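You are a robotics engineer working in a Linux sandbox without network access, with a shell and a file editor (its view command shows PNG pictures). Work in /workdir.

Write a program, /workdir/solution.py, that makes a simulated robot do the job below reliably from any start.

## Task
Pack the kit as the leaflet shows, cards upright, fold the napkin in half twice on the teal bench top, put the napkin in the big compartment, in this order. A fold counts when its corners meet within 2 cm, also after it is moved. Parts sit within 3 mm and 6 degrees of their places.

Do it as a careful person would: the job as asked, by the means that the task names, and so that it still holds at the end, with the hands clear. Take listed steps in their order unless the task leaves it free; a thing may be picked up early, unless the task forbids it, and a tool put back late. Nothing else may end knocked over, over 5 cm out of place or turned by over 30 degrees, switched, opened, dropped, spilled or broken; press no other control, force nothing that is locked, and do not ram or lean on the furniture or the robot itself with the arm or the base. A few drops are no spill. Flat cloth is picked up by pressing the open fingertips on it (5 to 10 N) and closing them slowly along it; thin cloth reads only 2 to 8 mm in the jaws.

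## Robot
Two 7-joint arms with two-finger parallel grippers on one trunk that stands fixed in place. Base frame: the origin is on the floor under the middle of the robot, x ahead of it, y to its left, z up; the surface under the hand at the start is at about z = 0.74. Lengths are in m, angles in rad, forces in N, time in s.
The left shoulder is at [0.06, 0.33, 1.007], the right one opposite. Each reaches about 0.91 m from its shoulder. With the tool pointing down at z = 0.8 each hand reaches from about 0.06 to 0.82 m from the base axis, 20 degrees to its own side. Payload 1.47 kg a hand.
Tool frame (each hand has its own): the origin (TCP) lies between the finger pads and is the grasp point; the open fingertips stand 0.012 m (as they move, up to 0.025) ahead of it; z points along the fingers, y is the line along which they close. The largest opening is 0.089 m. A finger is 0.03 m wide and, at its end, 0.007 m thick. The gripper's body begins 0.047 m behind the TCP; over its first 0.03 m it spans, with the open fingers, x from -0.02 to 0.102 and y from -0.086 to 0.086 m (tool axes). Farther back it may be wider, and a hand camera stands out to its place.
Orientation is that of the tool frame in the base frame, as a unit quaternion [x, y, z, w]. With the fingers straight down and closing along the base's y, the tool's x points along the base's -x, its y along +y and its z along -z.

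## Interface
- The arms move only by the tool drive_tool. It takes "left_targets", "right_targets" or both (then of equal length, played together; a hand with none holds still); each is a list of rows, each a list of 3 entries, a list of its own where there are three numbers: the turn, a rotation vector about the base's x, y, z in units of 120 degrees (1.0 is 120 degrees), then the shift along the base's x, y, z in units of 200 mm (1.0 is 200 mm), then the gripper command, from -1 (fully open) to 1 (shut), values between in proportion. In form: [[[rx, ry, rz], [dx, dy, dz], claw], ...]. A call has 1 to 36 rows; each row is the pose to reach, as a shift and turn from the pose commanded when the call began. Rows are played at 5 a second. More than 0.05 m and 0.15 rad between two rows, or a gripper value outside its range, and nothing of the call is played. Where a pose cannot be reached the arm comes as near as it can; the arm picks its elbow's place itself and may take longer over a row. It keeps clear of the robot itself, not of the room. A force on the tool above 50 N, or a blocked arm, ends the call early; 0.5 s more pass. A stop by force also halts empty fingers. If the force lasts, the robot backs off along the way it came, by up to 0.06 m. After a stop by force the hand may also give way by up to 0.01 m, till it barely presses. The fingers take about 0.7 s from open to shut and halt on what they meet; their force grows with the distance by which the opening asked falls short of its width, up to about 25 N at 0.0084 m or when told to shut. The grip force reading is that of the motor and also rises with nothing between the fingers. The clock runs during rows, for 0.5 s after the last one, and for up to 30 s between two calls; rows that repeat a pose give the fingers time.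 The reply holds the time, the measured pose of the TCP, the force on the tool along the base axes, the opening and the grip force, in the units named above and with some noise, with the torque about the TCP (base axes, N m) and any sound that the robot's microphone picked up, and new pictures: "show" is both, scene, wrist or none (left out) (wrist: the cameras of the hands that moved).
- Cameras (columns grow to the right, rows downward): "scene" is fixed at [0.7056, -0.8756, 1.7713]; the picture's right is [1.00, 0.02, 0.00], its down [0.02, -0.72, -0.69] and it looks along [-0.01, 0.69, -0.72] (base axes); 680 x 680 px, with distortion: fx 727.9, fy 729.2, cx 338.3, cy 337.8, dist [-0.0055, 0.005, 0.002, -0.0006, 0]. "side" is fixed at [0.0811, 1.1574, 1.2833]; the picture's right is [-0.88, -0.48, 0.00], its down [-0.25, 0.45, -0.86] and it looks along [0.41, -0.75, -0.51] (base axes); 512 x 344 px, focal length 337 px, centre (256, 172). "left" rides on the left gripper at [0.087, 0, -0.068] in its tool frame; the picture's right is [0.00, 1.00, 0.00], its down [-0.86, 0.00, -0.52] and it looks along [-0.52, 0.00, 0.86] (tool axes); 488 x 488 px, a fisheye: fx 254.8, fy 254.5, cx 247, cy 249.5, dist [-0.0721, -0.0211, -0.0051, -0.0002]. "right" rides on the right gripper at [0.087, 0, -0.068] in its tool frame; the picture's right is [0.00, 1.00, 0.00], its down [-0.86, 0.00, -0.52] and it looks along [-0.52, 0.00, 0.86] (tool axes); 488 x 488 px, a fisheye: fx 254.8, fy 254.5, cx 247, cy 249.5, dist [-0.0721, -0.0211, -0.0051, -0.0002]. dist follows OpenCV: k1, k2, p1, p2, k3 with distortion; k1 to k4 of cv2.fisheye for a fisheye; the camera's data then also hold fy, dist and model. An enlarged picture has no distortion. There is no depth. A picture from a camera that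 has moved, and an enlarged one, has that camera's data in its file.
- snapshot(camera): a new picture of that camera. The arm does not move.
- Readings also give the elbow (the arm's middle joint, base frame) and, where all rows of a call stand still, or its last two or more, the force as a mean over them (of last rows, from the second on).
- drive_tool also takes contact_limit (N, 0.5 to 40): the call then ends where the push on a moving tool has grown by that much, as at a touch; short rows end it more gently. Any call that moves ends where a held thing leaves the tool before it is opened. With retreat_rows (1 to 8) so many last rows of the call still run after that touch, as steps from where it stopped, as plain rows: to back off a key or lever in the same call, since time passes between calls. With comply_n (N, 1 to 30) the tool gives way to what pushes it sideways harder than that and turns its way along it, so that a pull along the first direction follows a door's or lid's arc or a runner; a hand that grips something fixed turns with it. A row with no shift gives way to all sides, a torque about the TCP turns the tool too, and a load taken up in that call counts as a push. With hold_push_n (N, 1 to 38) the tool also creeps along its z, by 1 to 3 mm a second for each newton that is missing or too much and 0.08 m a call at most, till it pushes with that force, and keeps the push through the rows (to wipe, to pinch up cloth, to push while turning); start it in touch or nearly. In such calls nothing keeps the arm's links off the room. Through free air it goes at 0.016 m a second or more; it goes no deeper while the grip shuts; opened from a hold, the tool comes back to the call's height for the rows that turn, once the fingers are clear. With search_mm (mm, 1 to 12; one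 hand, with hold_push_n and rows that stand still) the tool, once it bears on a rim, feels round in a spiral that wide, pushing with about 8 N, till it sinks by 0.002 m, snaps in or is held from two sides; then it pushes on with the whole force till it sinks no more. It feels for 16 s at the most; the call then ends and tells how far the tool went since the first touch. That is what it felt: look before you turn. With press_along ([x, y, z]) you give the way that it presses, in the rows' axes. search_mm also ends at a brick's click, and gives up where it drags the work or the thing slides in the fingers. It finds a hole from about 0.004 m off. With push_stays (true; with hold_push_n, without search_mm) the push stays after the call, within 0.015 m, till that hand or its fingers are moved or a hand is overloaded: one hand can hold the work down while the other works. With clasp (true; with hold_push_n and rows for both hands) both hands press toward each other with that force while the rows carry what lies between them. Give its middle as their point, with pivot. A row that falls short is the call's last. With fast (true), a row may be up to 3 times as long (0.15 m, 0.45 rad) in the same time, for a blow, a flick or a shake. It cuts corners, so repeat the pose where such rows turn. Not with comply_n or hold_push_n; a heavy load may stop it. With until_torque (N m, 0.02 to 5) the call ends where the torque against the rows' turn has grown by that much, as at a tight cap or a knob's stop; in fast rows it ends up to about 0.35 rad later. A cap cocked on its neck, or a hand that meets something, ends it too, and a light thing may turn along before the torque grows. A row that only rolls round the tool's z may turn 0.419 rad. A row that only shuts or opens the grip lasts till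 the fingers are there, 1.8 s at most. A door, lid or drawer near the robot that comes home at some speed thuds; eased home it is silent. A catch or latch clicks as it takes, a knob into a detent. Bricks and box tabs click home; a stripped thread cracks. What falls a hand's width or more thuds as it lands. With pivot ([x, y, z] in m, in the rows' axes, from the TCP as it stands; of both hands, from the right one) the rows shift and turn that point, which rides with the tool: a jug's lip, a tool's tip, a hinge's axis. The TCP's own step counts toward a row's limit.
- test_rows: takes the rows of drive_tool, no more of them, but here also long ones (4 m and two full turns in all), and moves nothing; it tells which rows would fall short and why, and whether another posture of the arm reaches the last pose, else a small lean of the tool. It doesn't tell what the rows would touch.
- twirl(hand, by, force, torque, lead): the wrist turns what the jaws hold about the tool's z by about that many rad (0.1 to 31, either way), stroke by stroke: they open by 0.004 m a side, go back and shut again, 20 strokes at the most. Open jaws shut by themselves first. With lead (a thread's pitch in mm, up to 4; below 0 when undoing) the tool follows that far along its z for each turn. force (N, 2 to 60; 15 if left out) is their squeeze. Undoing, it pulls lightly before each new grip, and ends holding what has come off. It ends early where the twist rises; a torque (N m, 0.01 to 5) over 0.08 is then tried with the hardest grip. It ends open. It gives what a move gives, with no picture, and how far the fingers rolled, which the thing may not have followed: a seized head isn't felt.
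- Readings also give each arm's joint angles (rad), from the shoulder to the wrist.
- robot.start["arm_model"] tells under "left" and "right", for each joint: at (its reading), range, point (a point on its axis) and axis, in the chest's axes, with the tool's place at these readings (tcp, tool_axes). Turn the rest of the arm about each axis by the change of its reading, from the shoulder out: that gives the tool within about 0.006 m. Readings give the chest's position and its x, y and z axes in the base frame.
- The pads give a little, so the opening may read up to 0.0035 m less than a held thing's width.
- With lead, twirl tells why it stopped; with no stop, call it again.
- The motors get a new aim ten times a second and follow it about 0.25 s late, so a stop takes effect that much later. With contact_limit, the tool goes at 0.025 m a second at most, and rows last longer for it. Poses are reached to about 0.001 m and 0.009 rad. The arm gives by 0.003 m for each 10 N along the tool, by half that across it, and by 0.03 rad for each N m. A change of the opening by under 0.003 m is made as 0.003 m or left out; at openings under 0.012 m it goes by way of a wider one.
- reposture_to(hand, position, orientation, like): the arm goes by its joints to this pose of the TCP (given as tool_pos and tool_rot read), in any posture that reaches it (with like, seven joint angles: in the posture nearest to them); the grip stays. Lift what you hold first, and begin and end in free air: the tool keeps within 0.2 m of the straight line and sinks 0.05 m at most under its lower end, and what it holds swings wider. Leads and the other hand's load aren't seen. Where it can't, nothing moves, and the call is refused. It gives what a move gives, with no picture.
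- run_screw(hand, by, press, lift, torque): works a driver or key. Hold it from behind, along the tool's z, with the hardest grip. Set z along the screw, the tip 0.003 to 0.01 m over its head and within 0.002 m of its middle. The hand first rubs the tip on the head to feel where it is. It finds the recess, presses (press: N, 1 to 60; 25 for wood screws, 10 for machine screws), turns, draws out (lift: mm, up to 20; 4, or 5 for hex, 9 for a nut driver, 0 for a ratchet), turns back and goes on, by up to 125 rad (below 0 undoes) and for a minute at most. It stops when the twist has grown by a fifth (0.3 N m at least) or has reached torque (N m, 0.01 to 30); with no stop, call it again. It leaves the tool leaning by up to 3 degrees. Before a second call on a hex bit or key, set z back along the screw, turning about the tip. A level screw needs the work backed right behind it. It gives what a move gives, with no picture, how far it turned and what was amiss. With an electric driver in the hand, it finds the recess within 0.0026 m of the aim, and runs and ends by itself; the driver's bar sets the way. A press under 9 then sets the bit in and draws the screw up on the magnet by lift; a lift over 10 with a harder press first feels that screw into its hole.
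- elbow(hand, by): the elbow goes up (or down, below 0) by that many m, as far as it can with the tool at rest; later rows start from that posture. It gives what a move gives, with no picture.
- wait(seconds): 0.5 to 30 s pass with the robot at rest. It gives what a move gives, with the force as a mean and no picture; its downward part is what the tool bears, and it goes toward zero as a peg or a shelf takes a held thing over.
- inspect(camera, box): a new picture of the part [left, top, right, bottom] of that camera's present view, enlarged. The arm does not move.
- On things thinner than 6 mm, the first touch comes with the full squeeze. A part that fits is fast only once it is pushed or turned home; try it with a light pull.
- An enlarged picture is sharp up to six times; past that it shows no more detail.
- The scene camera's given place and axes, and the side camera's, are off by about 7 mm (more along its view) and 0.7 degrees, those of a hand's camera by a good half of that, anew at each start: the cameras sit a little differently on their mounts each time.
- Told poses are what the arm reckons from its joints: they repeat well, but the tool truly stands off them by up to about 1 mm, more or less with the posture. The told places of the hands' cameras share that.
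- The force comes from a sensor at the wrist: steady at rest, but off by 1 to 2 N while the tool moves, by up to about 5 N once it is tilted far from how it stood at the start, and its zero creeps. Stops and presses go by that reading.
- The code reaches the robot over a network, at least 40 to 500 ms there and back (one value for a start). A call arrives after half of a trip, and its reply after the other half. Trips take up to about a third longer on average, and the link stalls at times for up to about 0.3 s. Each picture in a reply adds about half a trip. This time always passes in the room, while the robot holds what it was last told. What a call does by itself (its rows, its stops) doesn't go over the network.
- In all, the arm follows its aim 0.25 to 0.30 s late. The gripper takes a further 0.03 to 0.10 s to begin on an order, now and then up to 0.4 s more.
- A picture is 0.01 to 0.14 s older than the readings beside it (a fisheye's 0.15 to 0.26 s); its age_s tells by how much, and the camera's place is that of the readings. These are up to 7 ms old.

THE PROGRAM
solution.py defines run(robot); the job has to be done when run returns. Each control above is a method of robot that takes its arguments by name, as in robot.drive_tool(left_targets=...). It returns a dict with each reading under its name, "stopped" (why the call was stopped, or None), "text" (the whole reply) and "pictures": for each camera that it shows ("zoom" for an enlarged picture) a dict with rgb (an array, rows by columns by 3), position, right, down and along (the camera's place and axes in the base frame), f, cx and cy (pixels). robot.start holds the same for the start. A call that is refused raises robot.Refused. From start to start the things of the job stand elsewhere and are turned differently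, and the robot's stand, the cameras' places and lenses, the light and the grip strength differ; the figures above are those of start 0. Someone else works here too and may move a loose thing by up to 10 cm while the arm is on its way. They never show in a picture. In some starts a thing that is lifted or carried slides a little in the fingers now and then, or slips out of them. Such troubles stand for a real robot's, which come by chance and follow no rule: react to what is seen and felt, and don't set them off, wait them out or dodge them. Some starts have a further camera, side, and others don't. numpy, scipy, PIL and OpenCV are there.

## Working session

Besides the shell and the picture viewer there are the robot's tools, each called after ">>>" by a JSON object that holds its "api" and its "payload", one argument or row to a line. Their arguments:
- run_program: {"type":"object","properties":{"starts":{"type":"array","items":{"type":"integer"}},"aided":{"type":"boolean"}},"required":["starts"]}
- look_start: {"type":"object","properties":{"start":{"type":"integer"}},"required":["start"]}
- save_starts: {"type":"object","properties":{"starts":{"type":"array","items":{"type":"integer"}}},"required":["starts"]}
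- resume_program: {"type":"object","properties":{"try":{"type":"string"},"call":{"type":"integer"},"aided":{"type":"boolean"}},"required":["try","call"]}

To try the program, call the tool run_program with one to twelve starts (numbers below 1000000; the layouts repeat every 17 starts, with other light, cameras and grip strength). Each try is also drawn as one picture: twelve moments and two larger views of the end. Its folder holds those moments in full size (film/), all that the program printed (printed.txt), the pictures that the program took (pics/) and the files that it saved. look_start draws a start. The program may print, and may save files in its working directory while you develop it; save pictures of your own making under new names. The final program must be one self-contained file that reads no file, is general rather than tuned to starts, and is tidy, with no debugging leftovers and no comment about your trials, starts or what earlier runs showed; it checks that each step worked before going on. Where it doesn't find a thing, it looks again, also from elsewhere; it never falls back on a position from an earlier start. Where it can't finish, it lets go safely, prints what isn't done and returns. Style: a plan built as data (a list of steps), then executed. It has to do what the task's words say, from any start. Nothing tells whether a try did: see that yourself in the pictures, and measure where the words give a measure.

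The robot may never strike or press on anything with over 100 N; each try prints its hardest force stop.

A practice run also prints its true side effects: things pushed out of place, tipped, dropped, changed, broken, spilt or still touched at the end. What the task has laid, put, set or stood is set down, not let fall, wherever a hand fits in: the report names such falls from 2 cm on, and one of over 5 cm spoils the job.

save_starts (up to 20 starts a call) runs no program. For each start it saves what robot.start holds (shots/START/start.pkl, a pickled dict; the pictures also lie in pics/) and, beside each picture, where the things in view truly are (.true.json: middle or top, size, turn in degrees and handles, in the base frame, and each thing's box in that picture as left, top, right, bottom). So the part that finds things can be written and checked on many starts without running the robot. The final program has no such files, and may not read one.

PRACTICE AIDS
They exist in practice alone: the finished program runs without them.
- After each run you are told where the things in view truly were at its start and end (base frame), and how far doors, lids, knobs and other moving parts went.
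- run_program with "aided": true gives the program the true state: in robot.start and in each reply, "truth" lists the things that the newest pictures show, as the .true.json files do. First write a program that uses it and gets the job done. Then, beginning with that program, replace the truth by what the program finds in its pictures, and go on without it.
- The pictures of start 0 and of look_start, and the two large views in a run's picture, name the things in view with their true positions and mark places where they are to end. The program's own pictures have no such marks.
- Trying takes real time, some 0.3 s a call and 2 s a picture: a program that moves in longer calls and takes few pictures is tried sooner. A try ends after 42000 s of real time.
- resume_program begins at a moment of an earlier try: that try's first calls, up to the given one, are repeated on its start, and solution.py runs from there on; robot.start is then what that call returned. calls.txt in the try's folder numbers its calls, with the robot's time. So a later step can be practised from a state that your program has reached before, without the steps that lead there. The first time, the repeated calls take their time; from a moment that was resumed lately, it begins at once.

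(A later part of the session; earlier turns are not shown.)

```bash
cd /workdir && cat dev/p5_plan.py dev/p3_kit.py
```

```text
# ---------------------------------------------------------------- choosing a grasp

def box_cloud():
    """Points on the box's ledge, walls and guide posts."""
    lines = [edge([-0.18, -0.088, LEDGE], [-0.18, 0.088, LEDGE], UP)[:, :3]]
    for x0, x1, y, z in ((-0.166, 0.18, 0.118, RIM), (-0.1578, 0.1722, 0.11, RIM), (-0.1578, 0.1722, 0.11, 0.028)):
        loop = np.array([[x0, -y, z], [x1, -y, z], [x1, y, z], [x0, y, z]])
        lines += [edge(a, b, UP)[:, :3] for a, b in zip(loop, np.roll(loop, 1, 0))]
    return np.vstack(lines + [corners([0.047, -0.1045, RIM], [0.064, 0.1045, RIM])])


BOX_CLOUD = box_cloud()
# Halves of the gripper's tapering body, of the block on its back and of its camera, each from corner to corner.
HAND_LUMPS = MM * np.array([[[-23, 0, -77], [23, 50, -47]], [[-31, 0, -110], [31, 56, -77]],
                            [[-40, 0, -300], [40, 60, -110]], [[-56, 0, -132], [0, 16, -85]],
                            [[0, 0, -125], [108, 18, -50]]])


class Room:
    """What a hand has to keep clear of: the bench, the box and points on the things about."""

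    def __init__(self, box, points):
        self.box, self.points = box, points

    def near(self, pose):
        return Room(self.box, self.points[norm(self.points - pose.p, axis=1) < 0.33])

    def ground(self, points):
        """The height of the bench, the box's floor or its tray under each point."""
        x, y, _ = np.moveaxis(self.box.inv()(points), -1, 0)
        return BENCH + ((abs(x - 0.007) < 0.17) & (abs(y) < 0.115)) * np.where(x > GUIDE_LINE + 0.003, TRAY, FLOOR)

    def gaps(self, pose, width, opening):
        """How far a hand is from the things and from the ground, while its fingers move between two widths."""
        inner, outer, tip = width / 2, opening / 2, max(fingertip(width), fingertip(opening))
        low, high = np.array([[[-0.015, inner, tip - 0.04], [0.015, outer + 0.007, tip]],
                              [[-0.009, inner, tip - 0.05], [0.009, outer + 0.015, tip - 0.01]],
                              [[-0.018, inner, -0.06], [0.018, outer + 0.04, tip - 0.037]],
                              [[-0.007, 0, -0.095], [0.007, outer + 0.045, -0.06]], *HAND_LUMPS]).transpose(1, 0, 2)
        local = pose.inv()(self.points)[:, None]
        local[..., 1] = abs(local[..., 1])
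        hull = pose(np.where(corners([0, 0, 0], [1, 1, 1])[:, None],
                             high, low * [1, 0, 1] - high * [0, 1, 0]).reshape(-1, 3))
        return (norm(np.maximum(0, np.maximum(low - local, local - high)), axis=-1).min(initial=1.0),
                (hull[:, 2] - self.ground(hull)).min())


class Stance:
    """One way for a hand to stand at a part, with its cost and the way back out that keeps the fingers off it."""

    def __init__(self, hand, pose, grip, width, play, room):
        self.hand, self.pose, self.tool, self.width, self.room = hand, pose, pose @ grip, width, room
        self.opening = max(width + 2 * play, 0.013)
        self.back, self.cost = unit(UP - self.tool.R[2, 1] * self.tool.R[:, 1]), np.inf
        swing, spare = hand.arm.swing(self.tool), hand.arm.spare(self.tool)
        if abs(swing) < rad(115) and spare > 0.005 and self.tool.R[2, 2] < -0.25 and self.opening < OPEN:
            gap, above = room.gaps(self.tool, width, self.opening)
            play = min(play, 0.004)
            if gap > 0.4 * play and above > 0:
                self.cost = ((swing / rad(50)) ** 2 + 10 * self.tool.R[2, 1] ** 2
                             + 8 * max(0, 1 - gap / (2 * play)) ** 2 + 4 * max(0, 1 - spare / 0.03) ** 2)

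    @cached_property
    def strain(self):
        """The further cost of a posture with the wrist nearly straight, twisted, or folded close to the trunk."""
        joints = self.hand.arm.posture(self.tool)
        if joints is None or self.tool([0, 0, -0.25])[0] < 0.2:
            return np.inf
        wrist = self.hand.arm.forward(joints)[1][5]
        if norm(self.room.points - wrist, axis=1).min(initial=wrist[2] - BENCH) < 0.065:
            return np.inf
        if norm(wrist - self.hand.rig.other(self.hand).arm.shoulder) < 0.25:
            return np.inf
        return 30 * max(0, 0.3 - joints[5]) + 20 * max(0, abs(joints[4]) - 1.3) + 8 * max(0, joints[3] - 2.3)


def stances(hand, part, pose, grip, width, play, room):
    """The cheapest stances that hold the part at this pose with this grip, turned in any way that its shape allows."""
    every = [Stance(hand, pose @ upright(0 * UP, yaw), grip, width, play, room) for yaw in part.turns]
    return sorted((stance for stance in every if stance.cost < np.inf), key=lambda stance: stance.cost)[:8]


def choose(hands, part, grips, goal, room, skew):
    """The best pair of stances, with one grip, to take the part where it is and to set it at the goal; and their cost.

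    A lying part may be taken askew, from a wider opening: the closing fingers turn it about its middle.
    """
    middle = part.pose(part.height / 2 * UP)
    start = upright(middle, skew) @ (part.pose + -middle)
    options, here, there = [], room.near(start), room.near(goal)
    for hand, (grip, width, awkward) in product(hands, grips):
        takes = stances(hand, part, start, grip, width, 0.004 + 0.03 * abs(skew), here)
        sets = stances(hand, part, goal, grip, width, 0.0018, there) if takes else []
        options += [(awkward + take.cost + put.cost + (hand.side > 0), take, put) for take in takes for put in sets]
    best = None, None, np.inf
    for cost, take, put in sorted(options, key=lambda option: option[0]):
        if cost < best[2] and cost + take.strain < best[2] and cost + take.strain + put.strain < best[2]:
            best = take, put, cost + take.strain + put.strain
    return best


def slides(part, room):
    """The shifts by which the part can slide without running into anything, those that give it most room first."""
    points, things, options = part.pose(part.cloud), cKDTree(room.points[:, :2]), []
    offsets = room.near(part.pose).points - points[:, None]
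    offsets = offsets[offsets[..., 2] > 0.003]
    for way in map(heading, room.box.yaw + rad(np.arange(0, 360, 15))):
        ahead = offsets[abs(offsets @ np.cross(UP, way)) < 0.001] @ way
        for length in np.arange(0.02, ahead[ahead > 0.003].min(initial=0.35), 0.02):
            clear = things.query((points + length * way)[:, :2])[0].min()
            remote = norm((part.middle() + length * way)[:2] - [0.55, room.box.p[1] - 0.15])
            options.append((0.015 * length + 0.15 * max(remote - 0.22, 0) - min(clear, 0.03), length * way))
    return [shift for _, shift in sorted(options, key=lambda option: option[0])]


def choose_slide(hands, part, room):
    """The stance that has both fingertips on top of the part, and the shift by which they slide it clear."""
    points, width = part.pose(part.cloud), 0.4 * part.girth
    top = (points if part.rest else points[points[:, 2] > points[:, 2].max() - 0.002]).mean(0)
    for shift in slides(part, room)[:30]:
        best, least = None, np.inf
        for hand, angle in product(hands, rad(np.arange(0, 360, 30))):
            press = tips_at(top, bearing(part.pose.R[:, 2]) + angle, 0, width)
            press = hand.arm.eased(hand.arm.eased(press + shift) + -shift)
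            path = [Stance(hand, Pose(share * shift), press, width, 0.002, room) for share in np.linspace(0, 1, 6)]
            cost = max(stance.cost for stance in path) + 10 * abs(np.sin(angle))
            if cost < least and cost + path[0].strain + path[-1].strain < least:
                best, least = path[0], cost + path[0].strain + path[-1].strain
        if best:
            return best, shift
    raise Trouble(f'no hand can take the {part.name} to its seat')


# ---------------------------------------------------------------- the kit

# Colours as ranges of redness, blueness and brightness relative to the bench top.
GREEN = ((0.0, 0.2), (-0.8, -0.38), (-0.1, 0.7))
YELLOW = ((0.38, 0.55), (-1.1, -0.55), (0.2, 0.8))
RED = ((0.85, 1.5), (-0.42, -0.12), (-0.35, 0.3))
BLACK = ((0.28, 0.4), (-0.05, 0.03), (-0.95, -0.25))
WHITE = ((0.22, 0.34), (-0.03, 0.04), (0.7, 1.1))
IVORY = ((0.27, 0.37), (-0.14, -0.07), (0.0, 0.9))
WOOD = ((0.4, 0.53), (-0.3, -0.19), (-0.15, 0.7))
GOLD = ((0.42, 0.58), (-0.92, -0.62), (-0.55, 0.35))
AMBER = ((0.56, 0.9), (-0.6, -0.14), (-0.8, 0.05))
FOREST = ((-0.16, 0.08), (-0.23, -0.14), (-0.95, 0.1))
PAPER = ((0.22, 0.37), (-0.14, 0.04), (0.0, 1.1))
WALNUT = ((0.4, 0.56), (-0.18, -0.07), (-0.8, -0.15))
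DILL = ((-0.02, 0.15), (-0.65, -0.24), (-0.8, 0.3))
MUSTARD = ((0.36, 0.53), (-0.85, -0.42), (-0.6, 0.6))
CHILLI = ((0.7, 1.25), (-0.25, 0.0), (-1.0, 0.35))
PEPPER = ((0.18, 0.35), (-0.03, 0.05), (-1.2, -0.2))
BLUE = ((-0.05, 0.2), (0.18, 0.5), (-1.0, 0.3))
LABEL = ((0.24, 0.36), (-0.12, 0.0), (0.05, 1.0))
SLATE = ((0.24, 0.4), (-0.04, 0.08), (-1.1, 0.15))
MALT = ((0.64, 0.9), (-0.3, -0.04), (-1.1, 0.1))

# The box's frame: x runs toward the holes, y to the left, and z starts on the bench.
FLOOR, TRAY, RIM, LEDGE = 0.006, 0.0222, 0.036, 0.0175
BACK_ROW, FRONT_ROW, PITCH = 0.1442, 0.0883, 0.053
HOLES = ([(BACK_ROW, (1.5 - k) * PITCH, r) for k, r in enumerate((0.021, 0.021, 0.019, 0.0175))]
         + [(FRONT_ROW, (1.5 - k) * PITCH, 0.016) for k in range(4)])
SLOT_LINE = -0.1729
SLOTS = ((0.0359, 0.0916, 0.004), (-0.0577, 0.0495, 0.005))     # middle, length, width
GUIDE_LINE = 0.0555
BAY = np.array([-0.055, 0.0, FLOOR])                            # the middle of the big compartment
RACK = 0.016                                                    # the height of the cards' racks on the bench
BOX_PATCHES = [(0.03, (*WOOD[:2], (-1.0, 0.9)), (0.346, 0.236))]


def box_rows():
    far, near, half, wall = 0.18, -0.1656, 0.11775, 0.0075
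    rows = [ring([x, y, TRAY], r, 1) for x, y, r in HOLES]
    for x, out in ((far, 1), (near, -1)):
        rows += [edge([x, -0.114, RIM], [x, 0.114, RIM], [out, 0, 0], -1, 0.006),
                 edge([x - out * wall, -0.105, RIM], [x - out * wall, 0.105, RIM], [-out, 0, 0], -1, 0.006)]
    for out in (-1, 1):
        rows += [edge([near + 0.004, out * half, z], [far - 0.004, out * half, z], [0, out, 0], sign, 0.006)
                 for z, sign in ((RIM, -1), (0, 0))]
        for y, length, width in SLOTS:
            x, end = SLOT_LINE + out * width / 2, y + out * length / 2
            rows += [edge([x, y - length / 2 + 0.002, LEDGE], [x, y + length / 2 - 0.002, LEDGE],
                          [out, 0, 0], 1, 0.003),
                     edge([SLOT_LINE - 0.001, end, LEDGE], [SLOT_LINE + 0.001, end, LEDGE], [0, out, 0], 1, 0.0006)]
    return np.vstack(rows)


BOX_ROWS = box_rows()


def box_outline(eye):
    """The box's edges that stand out from this place: its silhouette, holes and slots."""
    points, sight = BOX_ROWS[:, :3], eye.p - BOX_ROWS[:, :3]
    at_rim = points + sight * ((RIM - points[:, 2]) / sight[:, 2])[:, None]
    facing = (sight * BOX_ROWS[:, 6:9]).sum(1)
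    rim = (points[:, 2] == RIM) & (facing < -0.005 * (BOX_ROWS[:, 7] == 0))
    foot = (points[:, 2] == 0) & (facing >= 0)
    hole = (points[:, 2] == TRAY) & (at_rim[:, 0] < 0.170) & (abs(at_rim[:, 1]) < 0.108)
    slot = (points[:, 2] == LEDGE) & (at_rim[:, 0] < -0.1675)
    return BOX_ROWS[rim | foot | hole | slot]


def finger_rows(width):
    """The edges of the fingers against the background, in the tool frame."""
    half, tip = width / 2, 0.0187
    rows = []
    for s in (-1, 1):
        rows += [edge([0.015, s * (half + 0.007), tip - 0.014], [0.015, s * (half + 0.007), tip - 0.001],
                      [0, s, 0], 1, 0.0006),
                 edge([0.015, s * (half + 0.0026), tip], [0.015, s * (half + 0.0064), tip], [0, 0, 1], 1, 0.0002)]
    return np.vstack(rows)


def flat(x):
    """A change of (x, y, yaw) as a nudge of a pose."""
    return [x[0], x[1], 0, 0, 0, x[2]]


def find_box(view, last, contents):
    """The box's pose from one wide picture, or None. Its contents, as clouds in its frame, hide some of its edges."""
    best, mask = (0.45, None), gripper_mask(view)
    blobs = Chart([view], (0.2, -0.55), (1.0, 0.45), 0.005).guesses(BOX_PATCHES, 2)
    guesses = [pose.nudged(flat([x, y, yaw])).nudged(flat([-0.007, 0, 0]))
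               for pose, _ in blobs for x in (0, -0.015, 0.015) for y in (0, -0.015, 0.015) for yaw in (0, np.pi)]
    for guess in [last] + [guess for guess in guesses if guess.gap(last)[1] < 1] if last else guesses:
        hidden = cover(view, map(guess, contents), mask.copy())
        term = (view, hidden, box_outline, lambda x: guess.nudged(flat(x)).inv() @ view.eye.nudged(x[3:]))
        x, met, count = fit([term], [0.01, 0.01, 0.05] + [0.003] * 6, (0.012, 0.008, 0.005, 0.003))
        if met > best[0] and count > (100 if contents else 150):
            best = (met, guess.nudged(flat(x)))
        if best[0] > (0.55 if guess is last else 0.7):
            break
    find_box.met = best[0]  # dev
    return best[1]


def solve_mount(views, finger_view, box):
    """The camera's offset from its told place, the box's pose, and how well both outlines were met."""
    def box_eye(k, view):
        return lambda x: box.nudged([*x[6:9], 0, 0, x[9]]).inv() @ view.told.nudged(x[:6] + x[10 + 6 * k:16 + 6 * k])

    spread = [0.005] * 3 + [0.007] * 3 + [0.01, 0.01, 0.0005, 0.03] + ([0.0003] * 3 + [0.0004] * 3) * len(views)
    terms = [(view, gripper_mask(view), box_outline, box_eye(k, view)) for k, view in enumerate(views)]
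    x, _, _ = fit(terms, spread, (0.009, 0.007, 0.005, 0.003, 0.002))
    rows, clear = finger_rows(finger_view.width), np.zeros(finger_view.rgb.shape[:2], np.uint8)
    mount = finger_view.tcp.inv() @ finger_view.told
    terms.append((finger_view, clear, lambda eye: rows, lambda x: mount.nudged(x[:6])))
    x, met, _ = fit(terms, spread, (0.003, 0.002, 0.0015, 0.001), x)
    fingers_met = fit([(finger_view, clear, lambda eye: rows, lambda _: mount.nudged(x[:6]))], [1], [0.001])[1]
    return x[:6], box.nudged([*x[6:8], 0, 0, 0, x[9]]), min(met, fingers_met)
```

```bash
cd /workdir && cat dev/p0_base.py dev/p1_hand.py
```

```text
"""Packs the pickling kit as its leaflet shows, folds the napkin twice and lays it in the big compartment.

Everything is found with the hand cameras, which are first calibrated on the box. make_plan lists the steps.
"""
from functools import cached_property, lru_cache
from itertools import product

import cv2
import numpy as np
from scipy.spatial import cKDTree
from scipy.spatial.transform import Rotation

HANDS = ('left', 'right')
BENCH = 0.74
MM = 0.001
UP = np.array([0.0, 0.0, 1.0])
EYE = np.array([0.087, 0.0, -0.068])      # the hand camera in the tool frame
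GAZE = np.array([-0.516, 0.0, 0.857])     # its line of sight
OPEN = 0.0887
CRUISE = BENCH + 0.2                      # the TCP's least height on its way
rad = np.radians
norm = np.linalg.norm


class Trouble(Exception):
    """A step that cannot be finished."""


class Slipped(Trouble):
    """What was held has left the fingers."""


class Moved(Trouble):
    """A thing is no longer where it was seen."""


# ---------------------------------------------------------------- geometry

def turn(vector):
    return cv2.Rodrigues(np.array(vector, float))[0]


def turn_of(matrix):
    return Rotation.from_matrix(matrix).as_rotvec()


def wrap(angle, period=2 * np.pi):
    return (angle + period / 2) % period - period / 2


def heading(angle):
    return np.array([np.cos(angle), np.sin(angle), 0.0])


def bearing(vector):
    return np.arctan2(vector[1], vector[0])


def unit(vectors):
    return vectors / (norm(vectors, axis=-1, keepdims=True) + 1e-12)


class Pose:
    """A place and an attitude; pose @ other chains two, pose(points) maps points."""

    def __init__(self, p=(0, 0, 0), R=np.eye(3)):
        self.p, self.R = np.array(p, float), np.array(R, float)

    def __matmul__(self, other):
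        return Pose(self(other.p), self.R @ other.R)

    def __call__(self, points):
        return np.asarray(points, float) @ self.R.T + self.p

    def __add__(self, shift):
        return Pose(self.p + shift, self.R)

    def inv(self):
        return Pose(-self.p @ self.R, self.R.T)

    def nudged(self, x):
        """Shifted by x[:3] and turned by x[3:], both in its own axes."""
        return self @ Pose(x[:3], turn(x[3:6]))

    def at_height(self, z):
        return Pose([self.p[0], self.p[1], z], self.R)

    def toward(self, other, share):
        return Pose(self.p + share * (other.p - self.p), turn(share * turn_of(other.R @ self.R.T)) @ self.R)

    def gap(self, other):
        return norm(other.p - self.p), norm(turn_of(other.R @ self.R.T))

    @property
    def yaw(self):
        return bearing(self.R[:, 0])

    @property
    def stands(self):
        return self.R[2, 2] > 0.99


def upright(p, yaw=0.0):
    return Pose(p, turn([0, 0, yaw]))


def tool(p, yaw, tilt=0.0):
    """A tool pose: the camera stands out toward yaw, and the fingers lean that way by tilt."""
    return Pose(p, turn([0, 0, yaw]) @ turn([0, -tilt, 0]) @ np.diag([1.0, -1.0, -1.0]))


def viewpoint(target, yaw, tilt, distance):
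    """The tool pose whose camera looks straight at the target."""
    R = tool(target, yaw, tilt).R
    return Pose(np.asarray(target) - R @ (GAZE * distance + EYE), R)


def overhead(target, yaw, height, tilt=0.17):
    """The tool pose whose camera stands straight over the target."""
    R = tool(target, yaw, tilt).R
    return Pose(np.asarray(target) + height * UP - R @ EYE, R)


def corners(low, high):
    return np.array([[x, y, z] for x in (low[0], high[0]) for y in (low[1], high[1]) for z in (low[2], high[2])])


# ---------------------------------------------------------------- cameras

class View:
    """A picture, its lens, the poses of the camera and of the hand, and that camera's latest whole picture."""

    def __init__(self, data, width=OPEN):
        self.rgb = data['rgb']
        u, _, vt = np.linalg.svd(np.array([data['right'], data['down'], data['along']], float).T)
        self.told = self.eye = Pose(data['position'], u @ vt)
        self.f = np.array([data['f'], data.get('fy', data['f'])])
        self.c = np.array([data['cx'], data['cy']]) - 0.5
        self.model, self.k = data.get('model'), data.get('dist')
        self.tcp, self.width, self.wide = None, width, self

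    def bend(self, angle):
        a2 = angle * angle
        return angle * (1 + a2 * (self.k[0] + a2 * (self.k[1] + a2 * (self.k[2] + a2 * self.k[3]))))

    def project(self, points, eye=None):
        eye = eye or self.eye
        local = (np.asarray(points, float) - eye.p) @ eye.R
        xy, z = local[..., :2], local[..., 2:]
        if self.model == 'fisheye':
            r = norm(xy, axis=-1, keepdims=True) + 1e-12
            return xy / r * self.bend(np.minimum(np.arctan2(r, z), 1.35)) * self.f + self.c
        return xy / np.maximum(z, 1e-4) * self.f + self.c

    def inside(self, pixels, margin=3):
        ok = (pixels.min(-1) > margin) & (pixels[..., 0] < self.rgb.shape[1] - 1 - margin)
        ok &= pixels[..., 1] < self.rgb.shape[0] - 1 - margin
        return ok & (norm(pixels - self.c, axis=-1) < 236 - margin) if self.model == 'fisheye' else ok


def sample(image, pixels):
    """The image's values at an array of pixel positions."""
    flat = np.clip(pixels, -9, 9000).reshape(-1, 2).astype(np.float32)
    count = len(flat)
    flat = np.concatenate([flat, np.zeros((-count % 1024 or 1024, 2), np.float32)]).reshape(-1, 1024, 2)
    values = cv2.remap(image, flat, None, cv2.INTER_LINEAR)
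    return values.reshape(-1, *image.shape[2:])[:count].reshape(*pixels.shape[:-1], *image.shape[2:])


# ---------------------------------------------------------------- arms

class Linkage:
    """The joints of one arm, to tell which poses it reaches and in which posture."""

    def __init__(self, model, chest):
        self.zero = np.array(model['at'])
        self.limits = np.array(model['range'])
        self.points = chest(model['point'])
        self.axes = unit(np.array(model['axis'])) @ chest.R.T
        self.tcp = chest @ Pose(model['tcp'], np.array(model['tool_axes']).T)
        self.shoulder = self.points[0]

    def forward(self, joints):
        """The tool's pose, and the points and axes of the joints."""
        R, p, points, axes = np.eye(3), np.zeros(3), [], []
        for point, axis, angle in zip(self.points, self.axes, joints - self.zero):
            points.append(R @ point + p)
            axes.append(R @ axis)
            R = R @ turn(axis * angle)
            p = points[-1] - R @ point
        return Pose(p, R) @ self.tcp, np.array(points), np.array(axes)

    def spare(self, pose):
        """How much reach is left at this pose, with the wrist on the shoulder's side."""
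        way = self.shoulder - pose([0, 0, -0.247])
        along = way @ pose.R[:, 2]
        return 0.649 - np.hypot(along, norm(way - along * pose.R[:, 2]) - 0.076)

    def azimuth(self, point):
        return bearing(np.asarray(point) - self.shoulder)

    def eased(self, pose, spare=0.015):
        """The pose, leaning about the fingertips away from the shoulder as far as the reach needs."""
        tips, leaning = pose([0, 0, 0.023]), pose
        axis = heading(self.azimuth(pose.p) - np.pi / 2)
        for angle in np.arange(0.01, 0.9, 0.01):
            if self.spare(leaning) >= spare:
                break
            leaning = Pose(tips, turn(angle * axis)) @ (pose + -tips)
        return leaning

    def swing(self, pose):
        """How far the hand is turned from pointing its camera away from the shoulder."""
        return wrap(pose.yaw - self.azimuth(pose.p))

    def posture(self, pose):
        """Joint angles for the pose with the elbow up and the wrist unflipped, or None."""
        start = self.azimuth(pose.p)
        joints = np.array([start * self.axes[0, 2], 0.2, 0, 1.6, 0, 1.2, -self.swing(pose)])
        weights = np.array([1, 1, 0.6, 1, 0.6, 1, 1.5])
        for step in range(70):
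            now, points, axes = self.forward(joints)
            error = np.concatenate([pose.p - now.p, 0.3 * turn_of(pose.R @ now.R.T)])
            if step > 35 and norm(error) < 1e-4:
                inside = (joints > self.limits[:, 0] + 0.12) & (joints < self.limits[:, 1] - 0.12)
                return joints if inside.all() else None
            J = np.vstack([np.cross(axes, now.p - points).T, 0.3 * axes.T]) * weights
            inverse = J.T @ np.linalg.inv(J @ J.T + 2e-4 * np.eye(6))
            wish = -0.3 * joints * [0, 0, 1, 0, 1, 0, 0] * (step < 35)
            change = weights * (inverse @ (error - J @ wish) + wish)
            joints = joints + change * min(1, 0.3 / (abs(change).max() + 1e-9))
        return None


def claw_for(width):
    return float(np.clip(1 - 2 * width / 0.0893, -1, 1))


def easing(count):
    shares = np.arange(1, count + 1) / count
    return shares - 0.2 * np.sin(2 * np.pi * shares) / (2 * np.pi)


def between(start, goals, pace, arm=0.2):
    """Poses from start through the goals, at most pace apart, easing in and out of each leg."""
    poses = []
    for goal in goals:
        length, angle = start.gap(goal)
        count = int(np.ceil(1.2 * max(length / pace, angle / min(0.14, pace / arm), 1e-6)))
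        poses += [start.toward(goal, share) for share in easing(count)]
        start = goal
    return poses


def row(start, pose, claw):
    return [(turn_of(pose.R @ start.R.T) / rad(120)).tolist(), ((pose.p - start.p) / 0.2).tolist(), float(claw)]


class Hand:
    """One arm with its gripper and camera."""

    def __init__(self, rig, name):
        start = rig.robot.start
        self.rig, self.robot, self.name = rig, rig.robot, name
        chest = Pose(start['chest position'], np.array(start['chest axes']).T)
        self.arm = Linkage(start['arm_model'][name], chest)
        self.side = 1 if name == 'left' else -1
        self.rest = tool([0.4, 0.6 * self.side, 1.05], 0.6 * self.side, 0.1)
        self.claw = -1.0
        self.wide = View(start['pictures'][name])
        self.mount = self.pose.inv() @ self.wide.told
        self.fix = np.zeros(6)

    def read(self, what):
        return np.array(self.rig.reading[f'{self.name}_{what}'])

    @property
    def pose(self):
        return Pose(self.read('tool_pos'), Rotation.from_quat(self.read('tool_rot')).as_matrix())

    @property
    def width(self):
        return float(self.read('gripper_width'))

    def play(self, poses, claws=None, **options):
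        return self.rig.play({self: poses}, {self: claws} if claws is not None else {}, **options)

    def move(self, *goals, pace=0.045, hold=0, **options):
        return self.play(between(self.pose, goals, pace) + [goals[-1]] * hold, **options)

    def route(self, goal, height=CRUISE):
        """Three stations to the goal: up clear of the bench, half way round, and over the goal."""
        first, last = (pose.at_height(max(pose.p[2], height)) for pose in (self.pose, goal))
        half = first.toward(last, 0.5)
        swings = self.arm.swing(first), self.arm.swing(last)
        if abs(swings[0] - swings[1]) > 2:
            half = tool(half.p, self.arm.azimuth(half.p) + np.mean(swings))
        return [self.arm.eased(pose) for pose in (first, half, last)]

    def travel(self, stations, pace=0.045):
        """Goes through the stations in short legs, and undoes any twist that the upper arm gathers on the way."""
        for station in stations:
            start = self.pose
            count = int(start.gap(station)[0] / 0.22) + 1
            for k in range(count):
                pose = self.arm.eased(start.toward(station, (k + 1) / count))
                stopped = self.move(pose, pace=pace)
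                if self.wound and 'left the tool' not in (stopped or ''):
                    stopped = self.unwind(pose)
                if stopped and 'out of reach' not in stopped:
                    return stopped
        return stopped

    def go(self, goal, hold=0):
        """Takes the empty hand to the goal over the tops of things."""
        self.travel(self.route(goal))
        return self.move(goal, hold=hold)

    def rise(self):
        self.move(self.arm.eased(self.pose + 0.06 * UP, 0.003), pace=0.02, hold=1)

    @property
    def wound(self):
        joints = self.read('joint angles')
        return abs(joints[2]) > (1.0 if joints[1] < 0.3 else 1.6) or abs(joints[4]) > 2.1

    def unwind(self, goal):
        """Rises, takes a plain posture well over the goal, and comes down on it."""
        high = self.arm.eased(goal.at_height(max(goal.p[2], BENCH + 0.27)))
        self.move(self.arm.eased(self.pose.at_height(high.p[2])))
        before = self.read('joint angles')  # dev
        dev_ok = self.reposture(high)
        say(' UNWIND', self.name, dev_ok, np.degrees(before).round(), np.degrees(self.read('joint angles')).round())
        return self.move(high, goal)

    def grip(self, width):
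        """Sets the opening; a width of 0 squeezes with the full force."""
        return self.rig.grip([self], width)

    def reposture(self, pose):
        joints = self.arm.posture(pose)
        if joints is None:
            return False
        try:
            self.rig.note(self.robot.reposture_to(
                hand=self.name, position=pose.p.tolist(), like=joints.tolist(),
                orientation=Rotation.from_matrix(pose.R).as_quat().tolist()))
        except self.robot.Refused:
            return False
        return True

    def park(self):
        if self.pose.gap(self.rest)[0] > 0.02:
            self.go(self.rest)

    def look(self, points=None, pad=5):
        """A new picture from this hand: the whole fisheye, or enlarged round the points."""
        if points is None:
            data = self.rig.note(self.robot.snapshot(camera=self.name))['pictures'][self.name]
        else:
            pixels = self.wide.project(points, (self.pose @ self.mount).nudged(self.fix))
            middle = np.clip((pixels.min(0) + pixels.max(0)) / 2, 60, 428)
            half = np.clip(np.ptp(pixels, axis=0).max() / 2 + pad, 30, 150)
            box = np.clip([middle - half, middle + half], 0, 488).ravel().astype(int).tolist()
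            data = self.rig.note(self.robot.inspect(camera=self.name, box=box))['pictures']['zoom']
        view = View(data, self.width)
        view.tcp = view.told @ self.mount.inv()
        view.eye = view.told.nudged(self.fix)
        self.wide = view.wide = view if points is None else self.wide
        return view


class Rig:
    """The robot with its latest readings."""

    def __init__(self, robot):
        self.robot, self.reading = robot, dict(robot.start)
        self.left, self.right = self.hands = [Hand(self, name) for name in HANDS]

    def other(self, hand):
        return self.left if hand is self.right else self.right

    def note(self, reply):
        self.reading.update(reply)
        return reply

    def play(self, paths, claws, **options):
        """Drives each hand through its poses, one a row; tells why that ended early, if it did."""
        starts = {hand: hand.pose for hand in paths}
        steps = {hand: [(starts[hand], hand.claw)] for hand in paths}
        for k, poses in enumerate(zip(*paths.values())):
            gaps = np.array([steps[hand][-1][0].gap(pose) for hand, pose in zip(paths, poses)])
            count = int((gaps / [0.049, 0.147]).max()) + 1
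            for hand, pose in zip(paths, poses):
                last, claw = steps[hand][-1][0], claws[hand][k] if hand in claws else hand.claw
                steps[hand] += [(last.toward(pose, (j + 1) / count), claw) for j in range(count)]
        for first in range(1, max(map(len, steps.values())), 36):
            rows = {}
            for hand in paths:
                part = steps[hand][first:first + 36]
                rows[hand.name + '_targets'] = [row(starts[hand], pose, claw) for pose, claw in part]
                starts[hand], hand.claw = part[-1]
            reply = self.note(self.robot.drive_tool(**rows, **options))
            short = [str(value) for key, value in reply.items() if 'out of reach' in key]
            if reply['stopped'] or short:
                return reply['stopped'] or 'out of reach: ' + short[0]
        return None

    def move(self, goals, pace=0.045, hold=0, **options):
        """Moves the hands together, each through its own list of goals."""
        paths = {hand: [hand.pose] for hand in goals}
        for leg in zip(*goals.values()):
            count = max(len(between(paths[hand][-1], [goal], pace)) for hand, goal in zip(goals, leg))
            for hand, goal in zip(goals, leg):
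                paths[hand] += [paths[hand][-1].toward(goal, share) for share in easing(count)]
        return self.play({hand: path[1:] + path[-1:] * hold for hand, path in paths.items()}, {}, **options)

    def go(self, goals, hold=0):
        """Takes the hands to their goals over the tops of things."""
        return self.move({hand: hand.route(goal) + [goal] for hand, goal in goals.items()}, hold=hold)

    def grip(self, hands, width, rows=2):
        return self.play({hand: [hand.pose] * rows for hand in hands},
                         {hand: [claw_for(width)] * rows for hand in hands})

    def carry(self, grips, frames):
        """Takes the hands along with a moving frame, in which grips gives their poses."""
        return self.play({hand: [hand.arm.eased(frame @ grip) for frame in frames] for hand, grip in grips.items()}, {})

    def wake(self):
        for hand in self.hands:
            hand.reposture(hand.rest)

    def withdraw(self):
        """Sets down whatever the hands still hold, lets go of it, and parks them."""
        holding = [hand for hand in self.hands if hand.claw > 0.95 and hand.width > 0.001]
        if holding:
            drop = min(hand.pose.p[2] for hand in holding) - BENCH - 0.03
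            self.move({hand: [hand.pose + -max(drop, 0.001) * UP] for hand in holding}, pace=0.006, contact_limit=4)
        for hand in holding:
            hand.grip(min(hand.width + 0.012, OPEN))
        for hand in self.hands:
            hand.park()
```

```bash
cd /workdir && cat dev/p2_edges.py dev/p9_job.py dev/drops.py dev/dbg.py dev/full.py dev/pk.py
```

```text
# ---------------------------------------------------------------- fitting outlines to pictures

def edge(a, b, outward, sign=0, step=0.004):
    """Rows of point, tangent, outward direction and sign (+1: brighter outward, 0: either)."""
    a, b = np.array(a, float), np.array(b, float)
    count = max(2, int(norm(b - a) / step))
    points = a + (b - a) * ((np.arange(count) + 0.5) / count)[:, None]
    return np.hstack([points, np.tile([*unit(b - a), *outward, sign], (count, 1))])


def ring(centre, radius, sign=0, count=28):
    angles = (np.arange(count) + 0.3) * 2 * np.pi / count
    out = np.stack([np.cos(angles), np.sin(angles), 0 * angles], 1)
    return np.hstack([centre + radius * out, np.cross(UP, out), out, np.full((count, 1), sign)])


def gripper_mask(view):
    """The pixels that the hand's own fingers and body may cover."""
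    half = view.width / 2
    tip = fingertip(view.width) + 0.0015
    lumps = [corners([-0.04, -0.05, -0.09], [0.022, 0.05, -0.042])]
    for side in (-1, 1):
        lumps += [corners([-0.0165, half - 0.001, tip - 0.04], [0.0165, half + 0.0082, tip]) * [1, side, 1],
                  corners([-0.012, half, tip - 0.05], [0.012, half + 0.014, tip - 0.018]) * [1, side, 1],
                  corners([-0.02, half - 0.002, -0.06], [0.02, half + 0.03, tip - 0.036]) * [1, side, 1]]
    return cover(view, [view.tcp(lump) for lump in lumps])


def fingertip(width):
    """How far the fingertips stand ahead of the TCP."""
    return np.sqrt(0.055 ** 2 - (width / 2 - 0.01) ** 2) - 0.031


def tips_at(point, yaw, tilt, width):
    """The tool pose that has the fingertips just on this point."""
    pose = tool(point, yaw, tilt)
    return pose + (0.015 * abs(np.sin(tilt)) * UP - fingertip(width) * pose.R[:, 2])


def cover(view, lumps, mask=None):
    """Marks the pixels covered by convex lumps, each given by its corners."""
    mask = np.zeros(view.rgb.shape[:2], np.uint8) if mask is None else mask
    for lump in lumps:
        lump = np.vstack([lump, (lump + np.roll(lump, 1, 0)) / 2, (lump + np.roll(lump, 2, 0)) / 2])
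        ahead = (lump - view.eye.p) @ view.eye.R[:, 2] > 0.01
        if ahead.sum() > 2:
            pixels = np.clip(view.project(lump[ahead]), -4000, 4000)
            cv2.fillConvexPoly(mask, cv2.convexHull(pixels.round().astype(np.int32)), 1)
    return mask


def across(view, rows, eye, mask):
    """The rows of an outline that can be seen, with their pixels, normals and pixels per metre."""
    pixels = view.project(rows[:, :3], eye)
    along = unit(view.project(rows[:, :3] + 1e-4 * rows[:, 3:6], eye) - pixels)
    normals = along[:, ::-1] * [-1, 1]
    outward = ((view.project(rows[:, :3] + 1e-4 * rows[:, 6:9], eye) - pixels) * normals).sum(1)
    normals *= np.where(outward < 0, -1, 1)[:, None]
    seen = view.inside(pixels, 5) & (sample(mask, pixels) == 0) & ((rows[:, :3] - eye.p) @ eye.R[:, 2] > 0.02)
    scale = view.f[0] / np.median(norm(rows[:, :3] - eye.p, axis=1)) if len(rows) else 1.0
    return rows[seen], pixels[seen], normals[seen], scale


def contrast(change, signs):
    """The strength of an edge from the change of colour over it."""
    either = norm(change, axis=-1) / np.sqrt(3)
    return np.where(signs == 0, either, signs * change.mean(-1))


def trace(view, rows, eye, mask, reach):
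    """Looks for the picture's edge within reach (m) of each point of the outline."""
    rows, pixels, normals, scale = across(view, rows, eye, mask)
    reach = max(reach * scale, 2.5)
    step = max(0.5, reach / 16)
    image = cv2.GaussianBlur(view.rgb.astype(np.float32), (0, 0), max(0.7, step))
    offsets = np.arange(-int(reach / step) - 2, int(reach / step) + 3) * step
    line = pixels[:, None] + normals[:, None] * offsets[:, None]
    sideways = 1.5 * normals[:, None, ::-1] * [-1, 1]
    colours = sum(sample(image, line + k * sideways) for k in (-1, 0, 1)) / 3
    change = (colours[:, 3:] - colours[:, :-3]) * 120 / (colours[:, 3:] + colours[:, :-3] + 60).mean(-1, keepdims=True)
    strength = contrast(change, rows[:, 9:10])
    offsets = (offsets[3:] + offsets[:-3]) / 2
    peaks = strength[:, 1:-1] * (strength[:, 1:-1] >= np.maximum(strength[:, :-2], strength[:, 2:]))
    best = (np.sqrt(np.maximum(peaks, 0)) * np.exp(-(offsets[1:-1] / reach) ** 2)).argmax(1) + 1
    a, b, c = (strength[np.arange(len(best)), best + k] for k in (-1, 0, 1))
    shift = offsets[best] + step * np.clip((a - c) / np.minimum(2 * (a - 2 * b + c), -1e-6), -1, 1)
    weight = np.clip((b - 2.5) / 5, 0, 1) * (b >= np.maximum(a, c))
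    return rows[:, :3], pixels + normals * shift[:, None], normals, weight, scale


def fit(terms, spread, reaches, start=None):
    """Finds the small changes x that lay outlines onto the edges in pictures.

    A term is (view, mask, outline, eye): eye(x) is the camera's pose in the outline's frame, and
    outline(eye) the rows to look for. spread tells how far each entry of x may be from zero.
    Returns x, the share of the outlines that was met, and how many points were in view.
    """
    spread = np.array(spread, float)
    x = np.zeros(len(spread)) if start is None else np.array(start, float)
    for reach in reaches:
        marks = [trace(view, outline(eye(x)), eye(x), mask, reach) for view, mask, outline, eye in terms]
        weights = np.concatenate([mark[3] for mark in marks])
        scales = np.concatenate([np.full(len(mark[3]), mark[4]) for mark in marks])
        if len(weights) < 8:
            return x, 0.0, len(weights)

        def misses(x):
            return np.concatenate([((view.project(mark[0], eye(x)) - mark[1]) * mark[2]).sum(1)
                                   for (view, _, _, eye), mark in zip(terms, marks)])

        miss = misses(x)
        J = np.stack([(misses(x + 1e-5 * e) - miss) / 1e-5 for e in np.eye(len(x))], 1)
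        change = np.zeros(len(x))
        for softness in (1, 0.5, 0.25, 0.25):
            w = weights / (1 + ((miss + J @ change) / np.maximum(0.6, softness * reach * scales)) ** 2) ** 2
            change = -np.linalg.solve(J.T @ (J * w[:, None]) + np.diag(spread ** -2),
                                      J.T @ (w * miss) + x / spread ** 2)
        x = x + change
    met = (weights > 0.2) & (abs(miss + J @ change) < np.maximum(1.0, 0.0005 * scales))
    return x, met.mean(), len(met)


# ---------------------------------------------------------------- colours

def raw_tones(view):
    logs = np.log(cv2.GaussianBlur(view.rgb.astype(np.float32), (0, 0), 0.7) + 10)
    return np.dstack([logs[..., 0] - logs[..., 1], logs[..., 2] - logs[..., 1], logs.mean(2)])


@lru_cache(maxsize=12)
def tones(view):
    """Each pixel's redness, blueness and brightness in logarithms, relative to the bench top."""
    spots = raw_tones(view.wide)[::4, ::4].reshape(-1, 3)
    teal = spots[(spots[:, 0] < -0.2) & (spots[:, 1] > -0.22)]
    return raw_tones(view) - (np.median(teal, 0) if len(teal) > 50 else np.median(spots, 0))


def likeness(tone, colour):
    """From 0 to 1, how well the tones agree with a colour given as ranges."""
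    low, high = np.moveaxis(colour, -1, 0)
    return np.exp(-((np.maximum(0, np.maximum(low - tone, tone - high)) / [0.07, 0.07, 0.14]) ** 2).sum(-1))


class Chart:
    """What several views show over a part of the bench, as maps at chosen heights."""

    def __init__(self, views, low, high, cell=0.003):
        self.cell = cell
        xs, ys = (np.arange(low[k], high[k], cell) for k in (0, 1))
        self.grid = np.stack([*np.meshgrid(xs, ys, indexing='ij'), np.full((len(xs), len(ys)), BENCH)], -1)
        self.views = [(view, tones(view), gripper_mask(view)) for view in views]
        self.layers = {}

    def seen(self, height):
        """For each view, the tones of the cells at this height and which cells it shows."""
        if height not in self.layers:
            self.layers[height] = []
            for view, tone, mask in self.views:
                pixels = view.project(self.grid + height * UP)
                seen = view.inside(pixels) & (sample(mask, pixels) == 0)
                self.layers[height].append((sample(tone, pixels), seen))
        return self.layers[height]

    def layer(self, height, colour):
        """How much the views agree that each cell at this height has the colour."""
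        votes = sum(likeness(tone, colour) * seen for tone, seen in self.seen(height))
        count = sum(seen for _, seen in self.seen(height))
        return ((votes / np.maximum(count, 1.15)) ** 2).astype(np.float32)

    def stencil(self, yaw, size, offset=0.0):
        """Averages over a disc (one size) or a rectangle (two) that is offset along its y, less a band round it."""
        reach = int((norm(size) / 2 + abs(offset) + 0.02) / self.cell)
        spots = np.stack(np.meshgrid(*[np.arange(-reach, reach + 1) * self.cell] * 2, indexing='ij'), -1)
        if len(size) == 1:
            beyond = norm(spots, axis=-1) - size[0] / 2
        else:
            beyond = (abs(spots @ turn([0, 0, yaw])[:2, :2] - [0, offset]) - np.array(size) / 2).max(-1)
        inner = np.clip(0.5 - beyond / self.cell, 0, 1)
        band = (beyond > 0.003) & (beyond < 0.013)
        return (inner / inner.sum() - band / band.sum()).astype(np.float32)

    def guesses(self, patches, count, allowed=1):
        """The likeliest poses of a thing with these patches (height, colour, size, any offset), with their scores."""
        yaws = [0.0] if len(patches[0][2]) == 1 else rad(np.arange(-90, 90, 3)) * (len(patches[0]) - 2)
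        maps = [self.layer(*patch[:2]) for patch in patches]
        scores = np.array([sum(cv2.filter2D(layer, -1, self.stencil(yaw, *patch[2:]), borderType=cv2.BORDER_CONSTANT)
                               for layer, patch in zip(maps, patches)) / len(maps) for yaw in yaws])
        best = scores.max(0) * allowed
        found = []
        for _ in range(count):
            cell = np.unravel_index(best.argmax(), best.shape)
            found.append((upright(self.grid[cell], yaws[scores[:, cell[0], cell[1]].argmax()]), float(best[cell])))
            best[norm(self.grid - self.grid[cell], axis=-1) < 0.02] = -1
        return found


# ---------------------------------------------------------------- the job

def make_plan(rig, packer, folder):
    """The steps of the job: (what it is, action, its arguments)."""
    return [
        ('raise the arms', rig.wake, ()),
        *[(f'calibrate the {name} camera', packer.calibrate, (name,)) for name in HANDS],
        ('find the parts', packer.survey, ()),
        *[(f'pack the {name}', packer.pack, (name,)) for name in packer.parts],
        ('find the napkin', folder.find, ()),
        ('fold the napkin once', folder.fold_first, ()),
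        ('fold the napkin again', folder.fold_second, ()),
        ('tighten the second fold', folder.tighten, (0.009,)),
        ('find the box again', packer.seek_box, (rig.left,)),
        ('put the napkin in the big compartment', folder.stow, ()),
        ('smooth it there', folder.smooth, ()),
        ('tighten its fold there', folder.tighten, (0.011,)),
        ('see that it lies folded in the compartment', folder.confirm_stowed, ()),
        ('take the hands away', rig.withdraw, ()),
    ]


def carry_out(action, arguments):
    """Does one step, and begins it anew if what it needs has been moved."""
    for _ in range(3):
        try:
            return action(*arguments)
        except Moved:
            continue
    return action(*arguments)


def run(robot):
    rig = Rig(robot)
    packer = Packer(rig)
    plan = make_plan(rig, packer, Folder(rig, packer))
    for number, (_, action, arguments) in enumerate(plan):
        try:
            carry_out(action, arguments)
        except (Trouble, robot.Refused) as trouble:
            print(f'Stopped: {trouble}. Not done: ' + '; '.join(name for name, _, _ in plan[number:-1]) + '.')
            rig.withdraw()
            return
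    print('The kit is packed, and the napkin lies folded in the big compartment.')
ARM = [None]
_travel = Hand.travel
def travel(self, stations, pace=0.045):
    if ARM[0] is None or pace != 0.035: return _travel(self, stations, pace)
    share, ARM[0] = ARM[0], None
    path = [self.arm.eased(p, 0.004) for p in between(self.pose, stations, pace)]; path += path[-1:] * 4; r = int(share * (len(path) - 2)); w = claw_for(self.width + 0.01)
    say(' DROP', r, len(path) - 4, (path[r].p - BENCH * UP) * 1000)
    self.play(path[:r + 2] + [path[r + 1]] * 3, [1] * r + [w] * 5); self.grip(0); return 'left the tool'
Hand.travel = travel
_survey = Packer.survey
def survey(self, anew=None):
    try: _survey(self, anew)
    finally:
        if anew:
            T = {}
            for l in LOG[-8:]: T.update(things(l))
            LOG[-1]['box'] = (self.box.p, self.box.R); LOG[-1]['packed'] = [p.name for p in self.parts.values() if p.packed]; LOG[-1]['parts'] = list(self.parts)
            for k, p in enumerate([p for p in self.parts.values() if not p.packed]):
                t = T.get(TN[p.name])
                if t is None: say('  TRUE', p.name, 'unseen'); continue
                e = np.array(t['centre']) - p.pose(p.height / 2 * UP)
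                if k == 0 or t['tilt'] > 12 or norm(e) > 0.006: say('  TRUE', p.name, self.box.inv()(t['centre']) * 1000, 'tilt', t['tilt'], 'err', e * 1000)
Packer.survey = survey
DROPPED = lambda part: not part.rest
def run(robot):
    rig = Rig(robot); pk = Packer(rig)
    try:
        rig.wake(); pk.calibrate('left'); pk.calibrate('right'); pk.survey()
        rng = np.random.default_rng(int(abs(rig.right.fix[0]) * 1e6))
        extra = list(pk.parts)[max(0, rng.integers(-5, 9))]; DROPPED = lambda part: part.name in ('gift card', 'price ticket', extra)
        for name in list(pk.parts):
            say('==', name, round(rig.reading['clock'])); ARM[0] = rng.uniform(0.3, 0.95) if DROPPED(pk.parts[name]) else None
            try: pk.pack(name)
            except (Trouble, robot.Refused) as e:
                print('TROUBLE', name, e); say('TROUBLE', e); aftermath(rig); rig.withdraw(); pk.parts[name].packed = False
                for n in list(pk.parts):
                    if 'not found' in str(e) and n in str(e): break
                else: continue
                break
    finally: dump()
_print = print
def print(*a):
    if 'Looking' not in a[0]: _print(*a)


# ---- dev only
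import pickle
LOG = []
TAG = ['']
_look = Hand.look
def look(self, *a, **k):
    v = _look(self, *a, **k)
    import sys
    LOG.append(dict(rgb=v.rgb, tag=TAG[0] or sys._getframe(1).f_code.co_name, hand=self.name, told=(v.told.p, v.told.R), tcp=(v.tcp.p, v.tcp.R), f=v.f, c=v.c, model=v.model, k=v.k,
                    width=v.width, fix=self.fix.copy(), truth=self.rig.reading.get('truth'), joints=self.read('joint angles'), meas=(self.pose.p, self.pose.R), clock=self.rig.reading.get('clock')))
    return v
Hand.look = look
def dump():
    for k in range(0, len(LOG), 35): pickle.dump(LOG[k:k + 35], open(f'log{k // 35:02d}.pkl', 'wb'))
def things(r): return {t['name']: t for t in (r['truth']['things'] if isinstance(r['truth'], dict) else r['truth'])}
np.set_printoptions(precision=4, suppress=True, linewidth=160)
def C(rig): return np.array(things(rig.reading)['napkin']['own_corners'])
def has(rig): return 'truth' in rig.reading and 'napkin' in things(rig.reading)
def rectify(v, f, w, h, cell=0.0005, z=0.002):
    xs = np.arange(-w / 2, w / 2, cell); ys = np.arange(h / 2, -h / 2, -cell)
    return sample(v.rgb, v.project(f(np.stack([*np.meshgrid(xs, ys), np.full((len(ys), len(xs)), z)], -1))))
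def state(rig, tag, along, across=None):
    if not has(rig): return
    c = C(rig); across = -np.cross(UP, along) if across is None else across; ints = lambda v: str((np.array(v) * 1000).round().astype(int).tolist()).replace(' ', '')
    pairs = [norm(c[i] - c[j]) for i in range(4) for j in range(i)]
    if min(pairs) > 0.2: return say(tag, 'open', ints(c[:, :2]))
    if max(pairs) > 0.2:
        a = unit((c[0] + c[3] - c[1] - c[2]) * [1, 1, 0]); b = -UP if tag == 'hang' else np.cross(UP, a)
        return say(tag, 'STRIP lower-top A', ints([(c[3] - c[0]) @ a, (c[3] - c[0]) @ b]), 'B', ints([(c[2] - c[1]) @ a, (c[2] - c[1]) @ b]))
    d = (c - c[1])[[2, 3, 0]]
    say(tag, 'SQUARE along', ints(d @ along), 'across', ints(d @ across), 'MAX', round(max(pairs) * 1000), things(rig.reading)['napkin']['lies_open'], round(rig.reading['clock']))
def peek(who, tag, what):
    if isinstance(who, Rig):
        if tag in SHOTS:
            h = min(who.hands, key=lambda h: h.pose.p[2] - 0.02 * h.side); TAG[0] = 'p'; h.look(h.pose(corners([0.01, -0.045, -0.01], [0.025, 0.045, 0.045])), pad=5); TAG[0] = ''
        if tag == 'hang' and has(who):
            d = (C(who) - pair_frame(who).p)[[1, 2, 3, 0]] * 1000; say('HANG fwd', (d @ what).round(), 'len', -d[:, 2].round(), 'z', round((pair_frame(who).p[2] - BENCH) * 1000))
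        return state(who, tag, -UP if tag == 'hang' else -what, np.cross(UP, what))
    if tag == 'stowed':
        LOG.append(dict(rgb=rectify(what, who.packer.box @ Pose(BAY), 0.24, 0.24), tag='rect')); return state(who.rig, tag, -who.packer.box.R[:, 0])
    f = who.cloth.facing(rad(25)); big = who.cloth.sides(0).max() > 0.2
    LOG.append(dict(rgb=rectify(what, f, 0.38 if big else 0.22, 0.38 if who.cloth.sides(0).min() > 0.2 else 0.22), tag='rect'))
    x = f.R[:, 0]
    if has(who.rig) and not big:
        d = C(who.rig).mean(0) - f.p; x = max([-f.R[:, 0], f.R[:, 1]], key=lambda a: d @ a - np.cross(UP, a) @ d)
    state(who.rig, tag, x)
def aftermath(rig):
    rig.note(rig.robot.wait(seconds=2))
    r = rig.note(rig.robot.snapshot(camera='scene')); LOG.append(dict(rgb=r['pictures']['scene']['rgb'], tag='scene'))
SKIP = ()
def run(robot):
    rig = Rig(robot); packer = Packer(rig); folder = Folder(rig, packer); failed = False
    try:
        for name, action, arguments in make_plan(rig, packer, folder):
            if name.startswith(SKIP) or failed and name.startswith('pack'): continue
            say('==', name, round(rig.reading['clock']))
            try: carry_out(action, arguments)
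            except (Trouble, robot.Refused) as e:
                print('TROUBLE', name, e); say('TROUBLE', e); aftermath(rig); rig.withdraw(); failed = True
                if not name.startswith('pack'): break
            if name.startswith('calibrate'): say('fix', str([(h.fix * 1000).round(3).tolist() for h in rig.hands]), str(packer.box.p.round(4).tolist()), str(round(packer.box.yaw, 4)))
        pass
    finally: dump()

SHOTS = ('tipped', 'pinched', 'ironed', 'landed')
CAMS = {}
def zoom(rig, point, half=0.16, cam='scene', tag='z'):
    d = rig.robot.snapshot(camera=cam)['pictures'][cam] if cam not in CAMS else CAMS[cam]; CAMS[cam] = d
    v = View(d); px = v.project(np.array(point)); h = half * v.f[0] / norm(np.array(point) - v.eye.p)
    b = np.clip([px - h, px + h], 0, np.array(d['rgb'].shape[1::-1])).ravel().astype(int).tolist()
    try: r = rig.robot.inspect(camera=cam, box=b); LOG.append(dict(rgb=r['pictures']['zoom']['rgb'], tag=tag))
    except rig.robot.Refused: pass
TN={'divider':'box divider','garlic bulb':'garlic bulb','salt pot':'salt pot','vinegar bottle':'vinegar bottle','tamper':'wooden tamper','dill jar':'dill seed jar','mustard jar':'mustard seed jar','chilli jar':'chilli flake jar','peppercorn jar':'peppercorn jar','gift card':'gift card','price ticket':'kit price ticket'}
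SAID = []
def say(*a):
    f = lambda v: f'{v:.4f}' if isinstance(v, float) and 0 < abs(v) < 0.01 else f'{v:.2f}' if isinstance(v, float) else np.array2string(v, precision=1, floatmode='fixed', separator=',').replace(' ', '') if isinstance(v, np.ndarray) else str(v)
    SAID.append(f'{len(LOG):3d} ' + ' '.join(map(f, a))); open('said.txt', 'w').write('\n'.join(SAID) + '\n')
def probe(pk, part, hand, held):
    r = pk.rig.reading
    if hand is None:
        if 'truth' in r and TN[part.name] in things(r): t = things(r)[TN[part.name]]; say('  true-placed', (np.array(t['centre']) - part.pose([0, 0, part.height / 2])) * 1000, 'tilt', t['tilt'])
        return
    LOG[-1]['held'] = (held.p, held.R); LOG[-1]['part'] = part.name
    if 'truth' in r and TN[part.name] in things(r):
        t = things(r)[TN[part.name]]; c = (hand.pose @ held)([0, 0, part.height / 2])
        say('  true-believed', (np.array(t['centre']) - c) * 1000, 'tilt', t['tilt'])

def aftermath(pk):
    rig = pk.rig; rig.note(rig.robot.wait(seconds=2))
    for h in rig.hands: h.look()
    r = rig.note(rig.robot.snapshot(camera='scene')); LOG.append(dict(rgb=r['pictures']['scene']['rgb'], tag='scene'))
_note = Rig.note
def note(self, reply):
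    import sys
    f = max(norm(reply.get(h + '_contact_force', [0])) for h in HANDS)
    s = reply.get('stopped')
    if f > 22 or s and 'touch' not in s[:60] and 'contact' not in s[:80]:
        fr, names = sys._getframe(1), []
        while fr and len(names) < 6: names.append(fr.f_code.co_name); fr = fr.f_back
        say('  STOP', round(f), str(s)[:110], '<'.join(names))
    return _note(self, reply)
Rig.note = note
def describe(s):
    j = s.hand.arm.posture(s.tool); R = s.tool.R
    return f'{s.hand.name[0]} w{s.width*1000:.0f}+{(s.opening-s.width)*1000:.0f} sw{np.degrees(s.hand.arm.swing(s.tool)):.0f} t{np.degrees(np.arcsin(R[2,0])):.0f} r{np.degrees(np.arcsin(R[2,1])):.0f} j' + ','.join(map(str, np.degrees(j[3:]).round().astype(int)))
```

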